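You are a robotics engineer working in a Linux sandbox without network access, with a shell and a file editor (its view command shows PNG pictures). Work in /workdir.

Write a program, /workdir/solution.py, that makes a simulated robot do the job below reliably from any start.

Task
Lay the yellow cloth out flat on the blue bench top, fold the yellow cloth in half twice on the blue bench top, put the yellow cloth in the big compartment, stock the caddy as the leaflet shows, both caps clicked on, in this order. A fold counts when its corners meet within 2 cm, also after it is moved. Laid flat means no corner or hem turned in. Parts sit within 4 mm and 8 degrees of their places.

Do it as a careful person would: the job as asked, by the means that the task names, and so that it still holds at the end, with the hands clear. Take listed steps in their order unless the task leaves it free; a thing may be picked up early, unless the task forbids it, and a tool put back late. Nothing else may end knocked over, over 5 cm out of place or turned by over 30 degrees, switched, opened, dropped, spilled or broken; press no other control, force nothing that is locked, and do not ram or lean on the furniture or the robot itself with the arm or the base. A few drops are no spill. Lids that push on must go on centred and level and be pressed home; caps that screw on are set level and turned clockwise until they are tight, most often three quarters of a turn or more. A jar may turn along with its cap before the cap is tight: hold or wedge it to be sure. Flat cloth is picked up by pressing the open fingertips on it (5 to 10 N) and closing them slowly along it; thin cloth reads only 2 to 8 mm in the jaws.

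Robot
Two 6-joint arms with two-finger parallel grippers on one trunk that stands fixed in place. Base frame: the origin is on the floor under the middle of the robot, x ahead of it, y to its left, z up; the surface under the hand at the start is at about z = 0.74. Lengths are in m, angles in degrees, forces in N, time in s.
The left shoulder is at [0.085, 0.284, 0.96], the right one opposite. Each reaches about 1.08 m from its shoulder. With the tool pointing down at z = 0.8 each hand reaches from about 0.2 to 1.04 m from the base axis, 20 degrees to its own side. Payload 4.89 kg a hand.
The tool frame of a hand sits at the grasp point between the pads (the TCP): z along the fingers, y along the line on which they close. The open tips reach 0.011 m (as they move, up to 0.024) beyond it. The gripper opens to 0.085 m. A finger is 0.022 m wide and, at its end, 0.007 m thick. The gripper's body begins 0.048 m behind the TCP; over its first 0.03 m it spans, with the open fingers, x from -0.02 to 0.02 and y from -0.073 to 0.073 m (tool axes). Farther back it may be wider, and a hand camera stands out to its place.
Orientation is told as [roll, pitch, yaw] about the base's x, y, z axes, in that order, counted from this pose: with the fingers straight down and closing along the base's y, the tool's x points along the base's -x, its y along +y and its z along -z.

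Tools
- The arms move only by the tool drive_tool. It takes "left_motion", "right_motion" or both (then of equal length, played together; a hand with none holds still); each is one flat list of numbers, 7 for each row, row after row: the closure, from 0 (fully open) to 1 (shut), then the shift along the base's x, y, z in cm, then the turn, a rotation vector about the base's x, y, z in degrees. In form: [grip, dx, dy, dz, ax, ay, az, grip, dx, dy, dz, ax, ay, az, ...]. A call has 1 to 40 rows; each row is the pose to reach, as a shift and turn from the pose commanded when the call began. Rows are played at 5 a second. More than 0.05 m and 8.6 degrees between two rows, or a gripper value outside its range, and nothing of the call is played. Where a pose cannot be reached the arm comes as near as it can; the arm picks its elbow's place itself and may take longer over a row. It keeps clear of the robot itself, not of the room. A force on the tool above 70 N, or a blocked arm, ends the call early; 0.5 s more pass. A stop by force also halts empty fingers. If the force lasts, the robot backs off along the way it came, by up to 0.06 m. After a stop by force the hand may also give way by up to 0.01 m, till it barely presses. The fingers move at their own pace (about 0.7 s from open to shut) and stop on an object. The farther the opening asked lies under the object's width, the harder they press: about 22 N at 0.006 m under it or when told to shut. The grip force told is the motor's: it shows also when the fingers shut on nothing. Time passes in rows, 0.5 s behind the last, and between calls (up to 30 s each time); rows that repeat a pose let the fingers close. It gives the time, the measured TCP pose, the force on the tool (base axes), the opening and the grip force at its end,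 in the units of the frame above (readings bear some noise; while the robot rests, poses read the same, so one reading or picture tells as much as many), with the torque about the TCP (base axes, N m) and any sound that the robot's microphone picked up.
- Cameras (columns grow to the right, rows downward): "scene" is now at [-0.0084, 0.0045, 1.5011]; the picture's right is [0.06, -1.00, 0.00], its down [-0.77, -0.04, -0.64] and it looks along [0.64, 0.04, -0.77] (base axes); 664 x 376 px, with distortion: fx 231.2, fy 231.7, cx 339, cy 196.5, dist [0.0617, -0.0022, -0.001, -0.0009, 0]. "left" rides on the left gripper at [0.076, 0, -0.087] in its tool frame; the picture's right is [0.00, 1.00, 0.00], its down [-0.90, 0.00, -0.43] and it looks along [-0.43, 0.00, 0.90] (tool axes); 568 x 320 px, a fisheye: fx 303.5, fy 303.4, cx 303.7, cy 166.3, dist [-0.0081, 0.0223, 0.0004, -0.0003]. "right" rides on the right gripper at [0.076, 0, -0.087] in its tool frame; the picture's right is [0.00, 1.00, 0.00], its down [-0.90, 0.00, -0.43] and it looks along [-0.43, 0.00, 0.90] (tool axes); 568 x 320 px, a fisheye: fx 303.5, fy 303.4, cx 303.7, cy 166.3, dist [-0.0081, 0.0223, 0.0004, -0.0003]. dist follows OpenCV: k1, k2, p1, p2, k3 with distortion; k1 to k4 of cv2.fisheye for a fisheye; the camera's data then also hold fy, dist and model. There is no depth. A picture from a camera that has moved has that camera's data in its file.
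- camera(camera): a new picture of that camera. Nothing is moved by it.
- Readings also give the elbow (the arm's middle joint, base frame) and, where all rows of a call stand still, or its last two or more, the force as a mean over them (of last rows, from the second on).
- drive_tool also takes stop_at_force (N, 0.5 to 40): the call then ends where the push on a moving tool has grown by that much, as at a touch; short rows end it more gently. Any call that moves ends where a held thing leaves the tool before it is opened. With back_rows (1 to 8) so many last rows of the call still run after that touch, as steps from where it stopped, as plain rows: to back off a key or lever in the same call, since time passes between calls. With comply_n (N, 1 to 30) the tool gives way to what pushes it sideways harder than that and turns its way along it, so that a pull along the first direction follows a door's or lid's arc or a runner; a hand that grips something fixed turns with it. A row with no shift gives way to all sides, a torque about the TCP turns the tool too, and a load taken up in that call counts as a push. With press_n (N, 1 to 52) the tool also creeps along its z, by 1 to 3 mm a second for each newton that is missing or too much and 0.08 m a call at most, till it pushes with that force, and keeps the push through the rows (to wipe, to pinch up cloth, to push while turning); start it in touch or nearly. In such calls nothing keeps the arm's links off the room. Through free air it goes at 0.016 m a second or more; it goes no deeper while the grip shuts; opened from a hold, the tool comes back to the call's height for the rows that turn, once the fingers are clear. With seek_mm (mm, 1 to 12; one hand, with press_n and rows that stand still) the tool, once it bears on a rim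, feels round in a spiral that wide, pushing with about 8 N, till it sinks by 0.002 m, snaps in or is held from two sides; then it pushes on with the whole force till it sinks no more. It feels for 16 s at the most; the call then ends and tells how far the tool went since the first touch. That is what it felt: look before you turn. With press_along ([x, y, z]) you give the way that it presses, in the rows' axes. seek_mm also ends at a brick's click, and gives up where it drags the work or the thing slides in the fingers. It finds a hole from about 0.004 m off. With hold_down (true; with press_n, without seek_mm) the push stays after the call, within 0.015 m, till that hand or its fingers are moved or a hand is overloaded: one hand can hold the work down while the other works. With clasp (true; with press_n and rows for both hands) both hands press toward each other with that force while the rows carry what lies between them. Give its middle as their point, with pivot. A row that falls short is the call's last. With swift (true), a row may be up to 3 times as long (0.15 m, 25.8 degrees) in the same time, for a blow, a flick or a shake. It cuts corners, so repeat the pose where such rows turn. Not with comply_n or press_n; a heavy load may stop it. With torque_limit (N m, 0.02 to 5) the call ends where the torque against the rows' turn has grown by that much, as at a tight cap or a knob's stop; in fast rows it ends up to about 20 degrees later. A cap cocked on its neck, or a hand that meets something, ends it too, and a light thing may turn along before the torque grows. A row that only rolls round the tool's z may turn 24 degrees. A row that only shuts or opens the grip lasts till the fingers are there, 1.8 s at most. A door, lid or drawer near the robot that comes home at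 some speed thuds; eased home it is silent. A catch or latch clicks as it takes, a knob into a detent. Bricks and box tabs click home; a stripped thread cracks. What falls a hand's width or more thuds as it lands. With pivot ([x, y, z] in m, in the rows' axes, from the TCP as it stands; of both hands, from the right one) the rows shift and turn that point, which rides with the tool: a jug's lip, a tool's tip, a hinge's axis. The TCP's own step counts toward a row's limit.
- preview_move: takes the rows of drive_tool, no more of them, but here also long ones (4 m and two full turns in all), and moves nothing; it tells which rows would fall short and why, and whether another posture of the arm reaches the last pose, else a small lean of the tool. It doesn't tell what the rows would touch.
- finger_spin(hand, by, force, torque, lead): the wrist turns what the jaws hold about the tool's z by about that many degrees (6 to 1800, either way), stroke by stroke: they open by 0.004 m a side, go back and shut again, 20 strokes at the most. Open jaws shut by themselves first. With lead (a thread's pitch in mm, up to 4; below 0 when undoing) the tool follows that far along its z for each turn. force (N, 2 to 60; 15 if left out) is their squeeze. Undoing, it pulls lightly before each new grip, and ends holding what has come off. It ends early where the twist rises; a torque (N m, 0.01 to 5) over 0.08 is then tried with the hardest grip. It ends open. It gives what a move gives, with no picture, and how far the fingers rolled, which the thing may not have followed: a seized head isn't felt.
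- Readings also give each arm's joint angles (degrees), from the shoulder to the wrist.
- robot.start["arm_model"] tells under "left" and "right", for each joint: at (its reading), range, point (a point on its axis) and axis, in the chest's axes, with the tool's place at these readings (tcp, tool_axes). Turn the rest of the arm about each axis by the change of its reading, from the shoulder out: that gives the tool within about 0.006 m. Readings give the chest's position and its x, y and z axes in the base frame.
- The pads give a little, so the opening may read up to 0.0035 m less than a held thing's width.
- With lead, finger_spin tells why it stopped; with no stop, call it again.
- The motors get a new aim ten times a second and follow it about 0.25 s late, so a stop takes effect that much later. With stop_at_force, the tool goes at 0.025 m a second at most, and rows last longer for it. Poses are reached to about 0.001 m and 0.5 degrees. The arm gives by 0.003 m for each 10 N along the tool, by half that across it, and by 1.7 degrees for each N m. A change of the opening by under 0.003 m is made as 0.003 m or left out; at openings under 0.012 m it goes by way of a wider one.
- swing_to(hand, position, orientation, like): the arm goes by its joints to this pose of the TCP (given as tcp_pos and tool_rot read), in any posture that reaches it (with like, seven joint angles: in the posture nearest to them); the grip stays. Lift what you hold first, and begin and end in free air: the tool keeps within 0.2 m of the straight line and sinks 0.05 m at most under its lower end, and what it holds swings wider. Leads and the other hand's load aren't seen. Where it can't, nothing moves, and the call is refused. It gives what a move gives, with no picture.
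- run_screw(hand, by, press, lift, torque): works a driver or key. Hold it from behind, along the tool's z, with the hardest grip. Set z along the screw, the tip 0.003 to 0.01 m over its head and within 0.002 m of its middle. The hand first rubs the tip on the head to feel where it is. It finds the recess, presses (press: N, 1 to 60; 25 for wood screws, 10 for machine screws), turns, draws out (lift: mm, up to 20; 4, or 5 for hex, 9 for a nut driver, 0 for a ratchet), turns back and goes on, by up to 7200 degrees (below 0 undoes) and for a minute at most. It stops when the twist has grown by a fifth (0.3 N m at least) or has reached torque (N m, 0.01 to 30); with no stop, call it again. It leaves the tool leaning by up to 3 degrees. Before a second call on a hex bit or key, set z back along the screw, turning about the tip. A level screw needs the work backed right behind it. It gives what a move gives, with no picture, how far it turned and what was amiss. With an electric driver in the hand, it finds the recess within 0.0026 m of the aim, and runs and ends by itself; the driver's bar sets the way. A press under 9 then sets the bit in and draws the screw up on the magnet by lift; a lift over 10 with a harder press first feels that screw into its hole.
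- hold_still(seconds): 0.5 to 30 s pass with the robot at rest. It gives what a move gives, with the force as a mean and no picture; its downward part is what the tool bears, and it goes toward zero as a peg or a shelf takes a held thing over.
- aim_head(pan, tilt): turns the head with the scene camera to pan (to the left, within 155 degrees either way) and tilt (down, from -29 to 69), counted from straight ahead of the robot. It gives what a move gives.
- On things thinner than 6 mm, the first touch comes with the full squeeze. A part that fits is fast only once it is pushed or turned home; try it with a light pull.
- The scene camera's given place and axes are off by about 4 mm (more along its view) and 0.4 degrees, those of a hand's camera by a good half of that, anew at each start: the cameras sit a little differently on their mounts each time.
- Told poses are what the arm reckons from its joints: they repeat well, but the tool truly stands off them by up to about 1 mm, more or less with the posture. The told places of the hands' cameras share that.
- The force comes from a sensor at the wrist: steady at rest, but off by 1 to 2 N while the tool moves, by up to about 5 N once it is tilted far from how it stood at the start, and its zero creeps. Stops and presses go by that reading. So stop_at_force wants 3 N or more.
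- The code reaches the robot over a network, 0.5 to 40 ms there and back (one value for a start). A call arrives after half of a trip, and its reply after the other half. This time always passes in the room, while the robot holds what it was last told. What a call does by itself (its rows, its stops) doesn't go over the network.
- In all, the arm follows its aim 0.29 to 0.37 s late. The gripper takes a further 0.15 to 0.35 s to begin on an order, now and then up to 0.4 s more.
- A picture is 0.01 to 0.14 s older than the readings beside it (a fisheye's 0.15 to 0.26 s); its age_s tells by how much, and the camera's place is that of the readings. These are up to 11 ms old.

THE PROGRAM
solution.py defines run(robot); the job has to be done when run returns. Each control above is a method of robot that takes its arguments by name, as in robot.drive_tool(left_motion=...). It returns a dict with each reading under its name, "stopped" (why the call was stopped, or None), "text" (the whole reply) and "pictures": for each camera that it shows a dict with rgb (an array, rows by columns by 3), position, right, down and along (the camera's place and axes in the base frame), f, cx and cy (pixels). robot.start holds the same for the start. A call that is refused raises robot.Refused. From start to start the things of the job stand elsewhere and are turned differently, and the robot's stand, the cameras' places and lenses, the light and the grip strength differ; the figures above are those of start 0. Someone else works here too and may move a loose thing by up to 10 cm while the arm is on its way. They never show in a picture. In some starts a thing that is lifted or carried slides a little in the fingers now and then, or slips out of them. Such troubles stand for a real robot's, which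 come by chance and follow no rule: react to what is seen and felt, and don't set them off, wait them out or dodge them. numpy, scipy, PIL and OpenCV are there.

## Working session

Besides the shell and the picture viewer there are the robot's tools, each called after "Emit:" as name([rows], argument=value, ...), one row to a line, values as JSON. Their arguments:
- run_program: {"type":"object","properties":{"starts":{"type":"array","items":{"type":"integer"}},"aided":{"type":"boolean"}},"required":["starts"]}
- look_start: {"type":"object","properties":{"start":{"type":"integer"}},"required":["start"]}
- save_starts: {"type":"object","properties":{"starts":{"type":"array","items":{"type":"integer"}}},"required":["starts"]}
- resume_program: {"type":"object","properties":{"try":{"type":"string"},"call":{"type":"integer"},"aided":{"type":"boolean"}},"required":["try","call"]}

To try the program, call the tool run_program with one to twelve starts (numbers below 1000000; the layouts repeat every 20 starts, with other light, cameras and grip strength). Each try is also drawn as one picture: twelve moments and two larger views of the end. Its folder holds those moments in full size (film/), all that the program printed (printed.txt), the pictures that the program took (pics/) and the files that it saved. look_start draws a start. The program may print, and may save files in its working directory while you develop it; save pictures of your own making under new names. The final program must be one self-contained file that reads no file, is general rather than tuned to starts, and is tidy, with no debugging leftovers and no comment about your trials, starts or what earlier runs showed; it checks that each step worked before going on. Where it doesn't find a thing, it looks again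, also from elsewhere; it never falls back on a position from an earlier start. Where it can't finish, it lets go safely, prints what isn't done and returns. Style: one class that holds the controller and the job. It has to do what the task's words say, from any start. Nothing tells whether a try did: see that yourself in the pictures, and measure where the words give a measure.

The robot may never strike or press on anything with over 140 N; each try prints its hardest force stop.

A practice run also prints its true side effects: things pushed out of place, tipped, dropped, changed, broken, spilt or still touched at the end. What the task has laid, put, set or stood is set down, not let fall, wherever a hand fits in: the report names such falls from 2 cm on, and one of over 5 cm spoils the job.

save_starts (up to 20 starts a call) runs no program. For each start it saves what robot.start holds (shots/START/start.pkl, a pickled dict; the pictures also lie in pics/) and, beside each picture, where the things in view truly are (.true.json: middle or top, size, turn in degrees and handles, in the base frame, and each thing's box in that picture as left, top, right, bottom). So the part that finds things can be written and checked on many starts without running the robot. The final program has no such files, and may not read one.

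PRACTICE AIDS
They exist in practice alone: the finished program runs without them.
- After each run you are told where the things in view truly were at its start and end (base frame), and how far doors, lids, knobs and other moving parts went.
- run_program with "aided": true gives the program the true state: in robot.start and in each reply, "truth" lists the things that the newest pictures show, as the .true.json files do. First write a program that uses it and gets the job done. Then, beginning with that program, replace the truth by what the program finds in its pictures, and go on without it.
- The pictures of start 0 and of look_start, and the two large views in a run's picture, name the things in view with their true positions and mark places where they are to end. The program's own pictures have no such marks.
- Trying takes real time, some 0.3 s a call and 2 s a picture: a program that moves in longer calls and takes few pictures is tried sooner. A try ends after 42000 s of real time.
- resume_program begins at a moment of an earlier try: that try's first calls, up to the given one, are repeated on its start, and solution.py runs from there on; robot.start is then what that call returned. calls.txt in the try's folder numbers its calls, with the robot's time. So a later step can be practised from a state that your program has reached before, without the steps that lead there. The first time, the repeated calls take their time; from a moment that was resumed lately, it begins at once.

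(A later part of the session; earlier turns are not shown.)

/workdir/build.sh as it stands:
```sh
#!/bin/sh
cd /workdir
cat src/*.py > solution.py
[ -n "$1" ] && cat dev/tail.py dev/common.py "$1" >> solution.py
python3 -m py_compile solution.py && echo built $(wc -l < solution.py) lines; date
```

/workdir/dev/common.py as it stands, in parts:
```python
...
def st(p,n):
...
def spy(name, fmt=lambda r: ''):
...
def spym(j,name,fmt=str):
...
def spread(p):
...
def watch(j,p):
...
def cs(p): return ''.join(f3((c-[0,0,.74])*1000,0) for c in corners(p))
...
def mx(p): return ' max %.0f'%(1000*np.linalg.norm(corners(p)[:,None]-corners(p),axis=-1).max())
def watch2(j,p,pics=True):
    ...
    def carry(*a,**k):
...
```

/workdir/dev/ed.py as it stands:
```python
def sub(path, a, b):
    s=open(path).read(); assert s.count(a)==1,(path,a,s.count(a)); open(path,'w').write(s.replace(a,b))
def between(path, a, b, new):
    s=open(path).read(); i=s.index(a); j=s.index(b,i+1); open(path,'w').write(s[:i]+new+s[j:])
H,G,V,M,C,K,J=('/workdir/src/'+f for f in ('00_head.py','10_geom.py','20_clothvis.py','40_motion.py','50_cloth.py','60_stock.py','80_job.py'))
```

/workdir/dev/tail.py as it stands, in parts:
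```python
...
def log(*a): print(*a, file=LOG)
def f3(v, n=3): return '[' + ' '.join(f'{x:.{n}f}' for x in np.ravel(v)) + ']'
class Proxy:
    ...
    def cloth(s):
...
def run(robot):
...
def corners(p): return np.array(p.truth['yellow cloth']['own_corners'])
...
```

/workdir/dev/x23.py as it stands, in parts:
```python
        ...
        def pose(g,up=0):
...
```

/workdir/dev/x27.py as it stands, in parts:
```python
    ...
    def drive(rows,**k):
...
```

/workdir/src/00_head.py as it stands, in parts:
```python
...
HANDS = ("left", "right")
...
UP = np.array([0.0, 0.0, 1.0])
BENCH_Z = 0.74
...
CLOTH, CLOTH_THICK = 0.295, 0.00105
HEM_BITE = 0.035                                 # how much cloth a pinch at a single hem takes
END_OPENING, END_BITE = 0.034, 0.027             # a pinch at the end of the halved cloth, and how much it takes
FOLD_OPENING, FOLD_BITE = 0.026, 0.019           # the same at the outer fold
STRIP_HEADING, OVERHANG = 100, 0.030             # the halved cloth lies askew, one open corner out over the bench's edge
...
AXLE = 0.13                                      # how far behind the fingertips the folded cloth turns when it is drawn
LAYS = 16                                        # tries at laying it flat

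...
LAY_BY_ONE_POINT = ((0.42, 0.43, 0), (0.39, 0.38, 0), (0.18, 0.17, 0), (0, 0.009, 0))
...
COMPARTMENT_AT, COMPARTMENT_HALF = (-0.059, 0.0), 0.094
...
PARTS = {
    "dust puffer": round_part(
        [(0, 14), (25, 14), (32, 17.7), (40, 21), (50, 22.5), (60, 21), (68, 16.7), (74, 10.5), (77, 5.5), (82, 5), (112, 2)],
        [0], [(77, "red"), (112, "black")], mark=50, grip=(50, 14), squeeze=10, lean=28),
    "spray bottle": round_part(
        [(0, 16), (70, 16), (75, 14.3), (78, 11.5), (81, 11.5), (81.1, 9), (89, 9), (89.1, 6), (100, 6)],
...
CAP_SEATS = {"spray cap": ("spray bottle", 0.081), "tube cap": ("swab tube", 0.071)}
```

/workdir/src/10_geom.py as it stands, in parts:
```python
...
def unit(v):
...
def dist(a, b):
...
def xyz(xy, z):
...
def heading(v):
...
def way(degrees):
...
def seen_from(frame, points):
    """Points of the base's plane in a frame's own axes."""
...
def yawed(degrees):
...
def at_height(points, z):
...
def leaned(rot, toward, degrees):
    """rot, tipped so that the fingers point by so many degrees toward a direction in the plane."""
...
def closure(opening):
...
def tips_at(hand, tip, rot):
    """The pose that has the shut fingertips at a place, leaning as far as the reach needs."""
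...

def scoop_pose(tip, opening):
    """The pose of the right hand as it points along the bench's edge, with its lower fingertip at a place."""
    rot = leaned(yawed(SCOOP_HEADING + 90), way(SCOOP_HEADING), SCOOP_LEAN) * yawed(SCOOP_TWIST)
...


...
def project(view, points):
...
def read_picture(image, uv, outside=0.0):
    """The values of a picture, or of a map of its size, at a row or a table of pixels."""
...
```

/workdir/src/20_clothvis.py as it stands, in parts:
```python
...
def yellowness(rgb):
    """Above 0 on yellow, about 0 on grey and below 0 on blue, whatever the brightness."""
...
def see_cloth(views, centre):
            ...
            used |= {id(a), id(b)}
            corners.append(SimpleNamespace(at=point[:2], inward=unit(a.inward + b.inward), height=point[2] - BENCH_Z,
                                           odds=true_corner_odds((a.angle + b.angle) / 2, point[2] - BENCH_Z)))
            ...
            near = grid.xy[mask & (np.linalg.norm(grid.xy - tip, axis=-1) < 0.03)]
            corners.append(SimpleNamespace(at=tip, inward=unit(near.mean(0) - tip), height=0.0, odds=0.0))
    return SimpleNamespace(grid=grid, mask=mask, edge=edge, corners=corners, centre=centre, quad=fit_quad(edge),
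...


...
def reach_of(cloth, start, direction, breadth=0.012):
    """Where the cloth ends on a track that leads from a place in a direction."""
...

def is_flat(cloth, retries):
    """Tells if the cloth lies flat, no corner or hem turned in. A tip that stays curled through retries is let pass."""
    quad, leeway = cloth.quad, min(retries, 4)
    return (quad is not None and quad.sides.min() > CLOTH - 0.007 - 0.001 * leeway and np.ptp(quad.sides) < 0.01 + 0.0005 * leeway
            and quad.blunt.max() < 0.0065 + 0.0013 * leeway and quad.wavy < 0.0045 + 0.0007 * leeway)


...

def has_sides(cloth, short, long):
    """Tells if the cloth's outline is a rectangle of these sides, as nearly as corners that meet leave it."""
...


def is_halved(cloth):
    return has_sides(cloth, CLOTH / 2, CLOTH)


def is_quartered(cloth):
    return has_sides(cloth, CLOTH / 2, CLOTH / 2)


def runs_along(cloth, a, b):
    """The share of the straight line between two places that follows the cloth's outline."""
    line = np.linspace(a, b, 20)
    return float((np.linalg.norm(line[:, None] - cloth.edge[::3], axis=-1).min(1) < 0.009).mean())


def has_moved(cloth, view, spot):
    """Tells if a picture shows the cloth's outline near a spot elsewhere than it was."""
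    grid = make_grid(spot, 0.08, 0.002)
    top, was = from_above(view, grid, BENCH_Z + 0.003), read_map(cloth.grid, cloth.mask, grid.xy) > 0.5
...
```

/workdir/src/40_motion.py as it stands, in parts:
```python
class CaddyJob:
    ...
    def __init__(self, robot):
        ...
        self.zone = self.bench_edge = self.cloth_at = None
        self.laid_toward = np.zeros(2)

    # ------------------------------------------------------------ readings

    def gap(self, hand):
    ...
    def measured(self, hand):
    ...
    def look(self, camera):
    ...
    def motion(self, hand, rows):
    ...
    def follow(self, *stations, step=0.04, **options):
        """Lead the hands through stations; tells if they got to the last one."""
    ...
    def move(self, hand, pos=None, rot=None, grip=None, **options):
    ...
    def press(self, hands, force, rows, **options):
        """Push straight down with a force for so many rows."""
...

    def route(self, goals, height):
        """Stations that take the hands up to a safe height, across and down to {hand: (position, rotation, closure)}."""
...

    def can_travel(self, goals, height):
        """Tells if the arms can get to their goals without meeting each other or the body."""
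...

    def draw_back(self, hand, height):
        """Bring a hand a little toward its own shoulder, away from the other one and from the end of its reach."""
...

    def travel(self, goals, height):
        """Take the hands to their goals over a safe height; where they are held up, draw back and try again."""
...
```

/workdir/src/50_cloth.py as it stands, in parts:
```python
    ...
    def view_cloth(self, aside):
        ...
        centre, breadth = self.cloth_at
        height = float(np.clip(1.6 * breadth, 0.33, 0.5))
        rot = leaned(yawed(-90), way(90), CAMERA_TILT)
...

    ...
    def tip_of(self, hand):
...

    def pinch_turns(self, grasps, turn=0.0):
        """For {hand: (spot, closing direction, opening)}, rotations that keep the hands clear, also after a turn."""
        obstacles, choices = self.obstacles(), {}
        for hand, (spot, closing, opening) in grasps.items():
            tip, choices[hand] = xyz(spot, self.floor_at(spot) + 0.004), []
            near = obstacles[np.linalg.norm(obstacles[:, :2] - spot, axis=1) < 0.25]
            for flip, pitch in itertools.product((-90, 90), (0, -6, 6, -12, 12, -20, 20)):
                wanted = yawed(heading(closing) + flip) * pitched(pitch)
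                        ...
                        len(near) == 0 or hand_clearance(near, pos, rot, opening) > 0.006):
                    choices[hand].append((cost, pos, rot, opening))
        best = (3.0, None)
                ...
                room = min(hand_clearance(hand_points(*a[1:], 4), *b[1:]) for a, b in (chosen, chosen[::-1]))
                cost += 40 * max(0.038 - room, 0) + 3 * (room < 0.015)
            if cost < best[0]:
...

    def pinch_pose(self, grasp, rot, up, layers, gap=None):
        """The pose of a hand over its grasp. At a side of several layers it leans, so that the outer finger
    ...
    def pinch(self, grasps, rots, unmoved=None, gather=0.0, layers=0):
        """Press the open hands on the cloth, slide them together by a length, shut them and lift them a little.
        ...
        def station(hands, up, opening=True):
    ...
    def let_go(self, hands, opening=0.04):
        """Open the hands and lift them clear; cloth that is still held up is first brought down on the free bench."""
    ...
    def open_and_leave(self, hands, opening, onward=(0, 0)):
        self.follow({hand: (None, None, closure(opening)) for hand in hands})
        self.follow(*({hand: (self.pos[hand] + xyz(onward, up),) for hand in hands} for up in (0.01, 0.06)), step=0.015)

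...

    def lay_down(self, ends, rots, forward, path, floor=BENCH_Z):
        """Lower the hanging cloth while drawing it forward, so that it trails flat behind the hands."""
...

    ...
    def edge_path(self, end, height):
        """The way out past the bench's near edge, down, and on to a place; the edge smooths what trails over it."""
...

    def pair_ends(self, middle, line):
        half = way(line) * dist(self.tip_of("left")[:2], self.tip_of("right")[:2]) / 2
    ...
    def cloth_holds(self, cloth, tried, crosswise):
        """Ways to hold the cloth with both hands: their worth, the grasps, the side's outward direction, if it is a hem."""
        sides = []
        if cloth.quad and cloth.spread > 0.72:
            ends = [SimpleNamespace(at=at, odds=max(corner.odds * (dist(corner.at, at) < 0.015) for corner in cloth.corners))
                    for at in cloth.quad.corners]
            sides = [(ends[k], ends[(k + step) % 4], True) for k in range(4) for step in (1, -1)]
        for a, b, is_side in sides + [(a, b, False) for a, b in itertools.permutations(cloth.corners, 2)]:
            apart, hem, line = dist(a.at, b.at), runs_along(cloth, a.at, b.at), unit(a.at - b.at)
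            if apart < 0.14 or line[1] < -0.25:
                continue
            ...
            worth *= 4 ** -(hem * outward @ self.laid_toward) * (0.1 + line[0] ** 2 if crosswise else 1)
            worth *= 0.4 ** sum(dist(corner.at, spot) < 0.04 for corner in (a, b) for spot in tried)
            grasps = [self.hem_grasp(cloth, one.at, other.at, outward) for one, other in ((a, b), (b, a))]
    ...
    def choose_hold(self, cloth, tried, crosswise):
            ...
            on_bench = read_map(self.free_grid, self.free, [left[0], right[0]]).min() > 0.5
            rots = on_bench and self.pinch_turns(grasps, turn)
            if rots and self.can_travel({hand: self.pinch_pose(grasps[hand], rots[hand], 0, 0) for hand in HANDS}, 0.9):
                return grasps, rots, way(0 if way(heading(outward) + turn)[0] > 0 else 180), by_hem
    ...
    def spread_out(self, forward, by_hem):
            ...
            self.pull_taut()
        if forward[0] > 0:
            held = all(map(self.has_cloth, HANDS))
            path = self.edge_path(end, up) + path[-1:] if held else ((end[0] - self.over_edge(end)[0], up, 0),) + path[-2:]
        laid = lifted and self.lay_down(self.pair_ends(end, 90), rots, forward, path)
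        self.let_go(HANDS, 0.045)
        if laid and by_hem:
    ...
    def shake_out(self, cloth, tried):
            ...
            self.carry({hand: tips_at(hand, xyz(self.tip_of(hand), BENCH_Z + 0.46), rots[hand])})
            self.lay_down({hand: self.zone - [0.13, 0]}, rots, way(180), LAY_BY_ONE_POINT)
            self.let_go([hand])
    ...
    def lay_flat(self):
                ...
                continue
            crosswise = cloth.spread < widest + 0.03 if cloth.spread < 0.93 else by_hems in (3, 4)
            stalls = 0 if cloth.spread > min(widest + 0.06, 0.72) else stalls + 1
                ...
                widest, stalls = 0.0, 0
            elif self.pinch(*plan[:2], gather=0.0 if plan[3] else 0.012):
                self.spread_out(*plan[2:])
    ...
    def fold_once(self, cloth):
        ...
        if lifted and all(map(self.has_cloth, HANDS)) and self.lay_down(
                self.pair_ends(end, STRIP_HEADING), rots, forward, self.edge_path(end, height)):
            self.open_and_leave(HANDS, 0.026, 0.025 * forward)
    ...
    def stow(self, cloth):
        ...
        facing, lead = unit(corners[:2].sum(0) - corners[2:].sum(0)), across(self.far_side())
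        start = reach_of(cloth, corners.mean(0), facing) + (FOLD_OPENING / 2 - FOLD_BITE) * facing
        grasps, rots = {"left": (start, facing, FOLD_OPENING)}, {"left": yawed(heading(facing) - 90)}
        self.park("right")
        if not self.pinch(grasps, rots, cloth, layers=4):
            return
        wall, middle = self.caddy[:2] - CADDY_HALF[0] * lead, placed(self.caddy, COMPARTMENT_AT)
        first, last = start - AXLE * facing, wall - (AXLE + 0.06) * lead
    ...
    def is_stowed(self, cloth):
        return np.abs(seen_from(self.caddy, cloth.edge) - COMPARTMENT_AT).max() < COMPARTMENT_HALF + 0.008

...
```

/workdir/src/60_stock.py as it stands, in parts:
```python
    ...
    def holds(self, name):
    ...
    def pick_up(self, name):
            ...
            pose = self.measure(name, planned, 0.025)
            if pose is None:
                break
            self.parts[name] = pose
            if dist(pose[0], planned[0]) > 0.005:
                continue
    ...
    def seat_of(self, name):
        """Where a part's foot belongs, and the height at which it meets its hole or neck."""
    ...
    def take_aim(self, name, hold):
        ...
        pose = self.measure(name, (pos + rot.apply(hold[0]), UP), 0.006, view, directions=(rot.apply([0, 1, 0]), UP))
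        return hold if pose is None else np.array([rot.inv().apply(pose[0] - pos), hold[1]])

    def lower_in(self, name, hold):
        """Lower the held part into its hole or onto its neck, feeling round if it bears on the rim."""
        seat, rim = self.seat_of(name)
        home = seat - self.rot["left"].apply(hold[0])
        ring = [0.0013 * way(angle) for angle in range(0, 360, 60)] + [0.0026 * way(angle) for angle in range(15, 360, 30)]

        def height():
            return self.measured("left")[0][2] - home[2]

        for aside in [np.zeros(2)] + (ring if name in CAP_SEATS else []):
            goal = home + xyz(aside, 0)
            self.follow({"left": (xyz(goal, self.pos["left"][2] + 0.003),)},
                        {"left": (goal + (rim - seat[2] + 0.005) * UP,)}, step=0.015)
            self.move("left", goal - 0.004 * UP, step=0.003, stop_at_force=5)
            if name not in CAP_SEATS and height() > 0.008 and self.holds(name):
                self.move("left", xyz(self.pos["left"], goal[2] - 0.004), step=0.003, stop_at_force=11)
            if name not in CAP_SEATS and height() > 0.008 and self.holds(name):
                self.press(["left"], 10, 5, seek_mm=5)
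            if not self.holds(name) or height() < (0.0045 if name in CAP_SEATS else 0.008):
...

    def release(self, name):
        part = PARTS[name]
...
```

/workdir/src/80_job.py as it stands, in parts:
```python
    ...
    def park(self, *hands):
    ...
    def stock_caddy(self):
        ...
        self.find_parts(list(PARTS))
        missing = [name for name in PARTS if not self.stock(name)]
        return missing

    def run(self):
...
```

```bash
cd /workdir && python3 - <<'EOF'
exec(open('/workdir/dev/ed.py').read())
sub(V,"inward=unit(a.inward + b.inward), height=point[2] - BENCH_Z,","inward=unit(a.inward + b.inward),")
sub(V,"height=0.0, odds=0.0)","odds=0.0)")
# flat / halved / quartered
sub(V,"""    return (quad is not None and quad.sides.min() > CLOTH - 0.007 - 0.001 * leeway and np.ptp(quad.sides) < 0.01 + 0.0005 * leeway
""","""    return (quad is not None and cloth.spread > 0.992 - 0.003 * leeway
            and quad.sides.min() > CLOTH - 0.007 - 0.001 * leeway and np.ptp(quad.sides) < 0.01 + 0.0005 * leeway
""")
between(V,"def has_sides(","def runs_along(",'''def is_halved(cloth):
    """Tells if the outline is that of a cloth folded once; the end that overhangs the bench may droop."""
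    quad = cloth.quad
    if quad is None or quad.wavy > 0.014:
        return False
    excess = np.sort(quad.sides) - CLOTH * np.array([0.5, 0.5, 1, 1])
    return -0.02 < excess.min() and excess.max() < 0.017


def is_quartered(cloth, raised=0.0):
    """Tells if the outline is as square and as small as corners that meet leave it; lying raised, it looks larger."""
    quad = cloth.quad
    return (quad is not None and quad.wavy < 0.005 and np.ptp(quad.sides) < 0.013
            and -0.012 < quad.sides.max() / (1 + raised / SURVEY_HEIGHT) - CLOTH / 2 < 0.0085)


''')
sub(V,'''def is_flat(cloth, retries):''','''def end_seen(view, start, direction):
    """Where a picture shows the cloth to end on a short track that leads from a place in a direction."""
    track = start + np.arange(-0.02, 0.02, 0.0002)[:, None] * direction
    yellow = yellowness(read_picture(view.rgb, project(view, at_height(track, BENCH_Z + 0.002)))) > 0.1
    return track[np.flatnonzero(yellow).max()] if yellow.any() else start


def is_flat(cloth, retries):''')
sub(H,"FOLD_OPENING, FOLD_BITE = 0.026, 0.019           # the same at the outer fold","FOLD_OPENING, FOLD_BITES = 0.026, (0.012, 0.0095, 0.014, 0.011)     # the same at the outer fold, try after try")
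sub(H,"LAYS = 16                                        # tries at laying it flat","LAYS = 24                                        # tries at laying it flat\nSURVEY_HEIGHT = 0.33                             # the least height from which it is looked at")
sub(C,"np.clip(1.6 * breadth, 0.33, 0.5)","np.clip(1.6 * breadth, SURVEY_HEIGHT, 0.5)")
sub(M,"        self.laid_toward = np.zeros(2)\n","        self.laid_toward = np.zeros(2)\n        self.fold_bites = itertools.cycle(FOLD_BITES)\n")
# preview
between(M,"    def can_travel(","    def draw_back(",'''    def can_follow(self, stations):
        """Tells if the arms can pass through stations without meeting each other or the body."""
        motions = {hand + "_motion": self.motion(hand, [(0.5, *station[hand][:2]) for station in stations]) for hand in stations[0]}
        return "fall short" not in self.robot.preview_move(**motions)["text"]

''')
sub(C,"self.can_travel({hand: self.pinch_pose(grasps[hand], rots[hand], 0, 0) for hand in HANDS}, 0.9):","self.can_follow(self.route({hand: self.pinch_pose(grasps[hand], rots[hand], 0, 0) for hand in HANDS}, 0.9)):")
# clearance with gather
sub(C,'''    def pinch_turns(self, grasps, turn=0.0):
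        """For {hand: (spot, closing direction, opening)}, rotations that keep the hands clear, also after a turn."""
        obstacles, choices = self.obstacles(), {}
''','''    def pinch_turns(self, grasps, turn=0.0, gather=0.0):
        """For {hand: (spot, closing direction, opening)}, rotations that keep the hands clear, also when they have
        slid together by a length and after a turn."""
        obstacles, choices, middle = self.obstacles(), {}, np.mean([spot for spot, _, _ in grasps.values()], 0)
''')
sub(C,"choices[hand].append((cost, pos, rot, opening))","choices[hand].append((cost, pos + xyz(gather * unit(middle - spot), 0), rot, opening))")
sub(C,"cost += 40 * max(0.038 - room, 0) + 3 * (room < 0.015)","cost += 40 * max(0.034 - room, 0) + 3 * (room < 0.009)")
sub(C,"(0, -6, 6, -12, 12, -20, 20)","(0, -6, 6, -12, 12, -20, 20, -27, 27)")
sub(C,"rots = on_bench and self.pinch_turns(grasps, turn)","rots = on_bench and self.pinch_turns(grasps, turn, 0.0 if by_hem else GATHER)")
sub(C,"gather=0.0 if plan[3] else 0.012","gather=0.0 if plan[3] else GATHER")
sub(H,"END_OPENING, END_BITE","GATHER = 0.012                                   # slack that each hand makes before two pinches at pointed places\nEND_OPENING, END_BITE")
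# leaving
sub(C,'''        self.follow(*({hand: (self.pos[hand] + xyz(onward, up),) for hand in hands} for up in (0.01, 0.06)), step=0.015)''',
'''        self.follow(*({hand: tips_at(hand, self.tip_of(hand) + xyz(onward, up), self.rot[hand]) for hand in hands}
                      for up in (0.01, 0.06)), step=0.015)''')
# edge path
between(C,"    def lay_down(","    def pair_ends(",'''    def lay_down(self, stations, step):
        """Lower the hanging cloth while drawing it forward, so that it trails flat behind the hands."""
        return self.carry(stations[0]) and self.carry(*stations[1:], step=step)

    def over_edge(self, end):
        """Where the cloth waits, still over the bench, before it is drawn over the near edge to a place."""
        return np.array([self.bench_edge + 0.12, end[1]])

    def edge_stations(self, ends, rots, forward, height):
        """The way out past the bench's near edge, down, and on to the hands' ends; the edge smooths what trails over it.
        Where the left wrist would meet the right arm out there, the hands lean more and keep to the left."""
        back = np.mean([end[0] for end in ends.values()]) - self.bench_edge
        for lean, aside in ((10, 0.0), (30, 0.0), (30, 0.015), (30, 0.03), (30, 0.05), (30, 0.075)):
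            out = (back + 0.06, height, lean), (back + 0.06, 0.04, 30), (back, 0.018, 30)
            if self.can_follow(lay_stations(ends, rots, forward, out, aside - 0.008)):
                break
        onward = (max(back - 0.15, 0.015), 0.015, 0), (0, 0.013, 0)
        return lay_stations(ends, rots, forward, out, aside) + lay_stations(ends, rots, forward, onward)

''')
sub(G,"def scoop_pose(",'''def lay_stations(ends, rots, forward, path, aside=0.0):
    """The hands' poses along a way of laying the cloth down, which leads forward to {hand: its end}."""
    return [{hand: tips_at(hand, xyz(end - back * forward + [0, aside], BENCH_Z + up), leaned(rots[hand], -forward, lean))
             for hand, end in ends.items()} for back, up, lean in path]


def scoop_pose(''')
between(C,"        if forward[0] > 0:\n            held","        self.let_go(HANDS, 0.045)",'''        ends = self.pair_ends(end, 90)
        if forward[0] < 0:
            stations = lay_stations(ends, rots, forward, path)
        elif all(map(self.has_cloth, HANDS)):
            stations = self.edge_stations(ends, rots, forward, up) + lay_stations(ends, rots, forward, path[-1:])
        else:
            stations = lay_stations(ends, rots, forward, ((end[0] - self.over_edge(end)[0], up, 0),) + path[-2:])
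        laid = lifted and self.lay_down(stations, 0.02)
''')
sub(C,"self.lay_down({hand: self.zone - [0.13, 0]}, rots, way(180), LAY_BY_ONE_POINT)","self.lay_down(lay_stations({hand: self.zone - [0.13, 0]}, rots, way(180), LAY_BY_ONE_POINT), 0.02)")
sub(C,"self.pair_ends(end, STRIP_HEADING), rots, forward, self.edge_path(end, height)):","self.edge_stations(self.pair_ends(end, STRIP_HEADING), rots, forward, height), 0.012):")
# which hem
sub(C,"""            sides = [(ends[k], ends[(k + step) % 4], True) for k in range(4) for step in (1, -1)]
        for a, b, is_side in sides + [(a, b, False) for a, b in itertools.permutations(cloth.corners, 2)]:
            apart, hem, line = dist(a.at, b.at), runs_along(cloth, a.at, b.at), unit(a.at - b.at)
""","""            sides = [(*pair, k) for k in range(4) for pair in itertools.permutations((ends[k], ends[(k + 1) % 4]))]
        for a, b, side in sides + [(a, b, None) for a, b in itertools.permutations(cloth.corners, 2)]:
            apart, hem, line, is_side = dist(a.at, b.at), runs_along(cloth, a.at, b.at), unit(a.at - b.at), side is not None
""")
sub(C,"""            worth *= 0.4 ** sum(""","""            if is_side and cloth.spread > 0.93:
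                worth *= math.exp((CLOTH - cloth.quad.sides[[side - 1, side - 3]].min()) / 0.006)
            worth *= 0.4 ** sum(""")
sub(C,"crosswise = cloth.spread < widest + 0.03 if cloth.spread < 0.93 else by_hems in (3, 4)","crosswise = cloth.spread < min(widest + 0.03, 0.93)")
sub(C,'''"""Ways to hold the cloth with both hands: their worth, the grasps, the side's outward direction, if it is a hem."""''',
'''"""Ways to hold the cloth with both hands: their worth, the grasps, the side's outward direction, if it is a hem.

        Of a cloth that is nearly spread, the hem is preferred that is likely to be turned, as the sides next to it are short."""''')
# stow
sub(C,'''        start = reach_of(cloth, corners.mean(0), facing) + (FOLD_OPENING / 2 - FOLD_BITE) * facing
        grasps, rots = {"left": (start, facing, FOLD_OPENING)}, {"left": yawed(heading(facing) - 90)}
        self.park("right")
        if not self.pinch(grasps, rots, cloth, layers=4):
            return
''','''        fold, rot = reach_of(cloth, corners.mean(0), facing), yawed(heading(facing) - 90)
        self.park("right")
        self.travel({"left": (*tips_at("left", xyz(fold, BENCH_Z + 0.03), rot), closure(0.06))}, 0.9)
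        start = end_seen(self.look("left"), fold, facing) + (FOLD_OPENING / 2 - next(self.fold_bites)) * facing
        if not self.pinch({"left": (start, facing, FOLD_OPENING)}, {"left": rot}, cloth, layers=4):
            return
        if self.gap("left") < 3.2 * CLOTH_THICK:
            self.move("left", self.pos["left"] - 0.017 * UP, step=0.008)
            self.open_and_leave(["left"], FOLD_OPENING)
            return
''')
sub(C,'''        return np.abs(seen_from(self.caddy, cloth.edge) - COMPARTMENT_AT).max() < COMPARTMENT_HALF + 0.008''',
'''        inside = np.abs(seen_from(self.caddy, cloth.edge) - COMPARTMENT_AT).max() < COMPARTMENT_HALF + 0.008
        return inside and is_quartered(cloth, raised=0.019)''')
# stocking
between(K,"    def lower_in(","    def release(",'''    def lower_in(self, name, hold):
        """Lower the held part into its hole or onto its neck, trying round about if it bears on the rim."""
        seat, rim = self.seat_of(name)
        home, depth = seat - self.rot["left"].apply(hold[0]), rim - seat[2]
        rings = [0.0013 * way(angle) for angle in (0, 180, 60, 240, 120, 300)] + [0.0026 * way(15 + 150 * k) for k in range(12)]
        for aside in [np.zeros(2)] + rings:
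            goal = home + xyz(aside, 0)
            self.follow({"left": (self.pos["left"] + 0.003 * UP,)}, {"left": (xyz(goal, self.pos["left"][2] + 0.004),)},
                        {"left": (goal + (depth + 0.005) * UP,)}, step=0.015)
            self.move("left", goal - 0.004 * UP, step=0.002, stop_at_force=5)
            height = self.measured("left")[0][2] - home[2]
            if not self.holds(name) or height < (0.0045 if name in CAP_SEATS else depth / 2):
                return self.holds(name)
            if name not in CAP_SEATS:
                home[2] += min(height - depth, 0)
        return False

''')
sub(K,'''        return hold if pose is None else np.array([rot.inv().apply(pose[0] - pos), hold[1]])''',
'''        if pose is None:
            return hold
        foot = pose[0] if name in CAP_SEATS else xyz(pose[0], pos[2] + rot.apply(hold[0])[2])
        return np.array([rot.inv().apply(foot - pos), hold[1]])''')
sub(H,"squeeze=10, lean=28","squeeze=12, lean=28")
EOF
grep -n "can_travel\|edge_path\|FOLD_BITE\b\|has_sides\|def press\|self.press" src/* dev/common.py | cut -c1-140; ./build.sh && python3 -m pyflakes solution.py 2>/dev/null | head
```

```text
src/40_motion.py:109:    def press(self, hands, force, rows, **options):
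src/60_stock.py:270:                self.press(["left"], force, 6)
dev/common.py:48:    spym(j,'can_travel'); sc=j.scoop; ol=j.open_and_leave; ca=j.carry
built 1816 lines
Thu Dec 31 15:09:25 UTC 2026
```

```bash
cd /workdir && python3 - <<'EOF'
exec(open('/workdir/dev/ed.py').read())
sub(K,'''            goal = home + xyz(aside, 0)
            self.follow({"left": (self.pos["left"] + 0.003 * UP,)}, {"left": (xyz(goal, self.pos["left"][2] + 0.004),)},
                        {"left": (goal + (depth + 0.005) * UP,)}, step=0.015)
''','''            goal = home + xyz(aside, 0)
            above = goal + (depth + 0.005) * UP
            self.follow({"left": (xyz(goal, max(self.pos["left"][2], above[2])),)}, {"left": (above,)}, step=0.015)
''')
between(M,"    def press(","    def route(","")
sub(K,'self.press(["left"], force, 6)','self.drive({"left": [(1.0, self.pos["left"], self.rot["left"])] * 6}, press_n=force, press_along=[0, 0, -1])')
sub('/workdir/dev/common.py',"spym(j,'can_travel');","spym(j,'can_follow'); spy('end_seen',lambda r:f3(r,4));")
sub(J,'''        missing = [name for name in PARTS if not self.stock(name)]
        return missing
''','''        return [name for name in PARTS if not self.stock(name)]
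''')
EOF
cat > dev/x30.py <<'EOF'
def exp(j, p):
    p.show=False; watch(j,p); watch2(j,p)
    wo=j.work_on
    def work(c,step,*a):
        r=wo(c,step,*a); log('RES',r is not None,cs(p),mx(p)); return r
    j.work_on=work; sk=j.stock
    def stock(n):
        r=sk(n); log('RES',r,st(p,n)); return r
    j.stock=stock; lf=j.lay_flat
    def lay():
        r=lf(); log('RES flat' if r else 'RES notflat',spread(p)); return r
    j.lay_flat=lay; ch=j.choose_hold
    def hold(*a):
        if time.time()-p.t0>5400: raise SystemError('too long')
        return ch(*a)
    j.choose_hold=hold
    j.run()
EOF
./build.sh dev/x30.py && python3 -c "import ast;ast.parse(open('solution.py').read())"
```

```text
built 1942 lines
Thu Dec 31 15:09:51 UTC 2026
```

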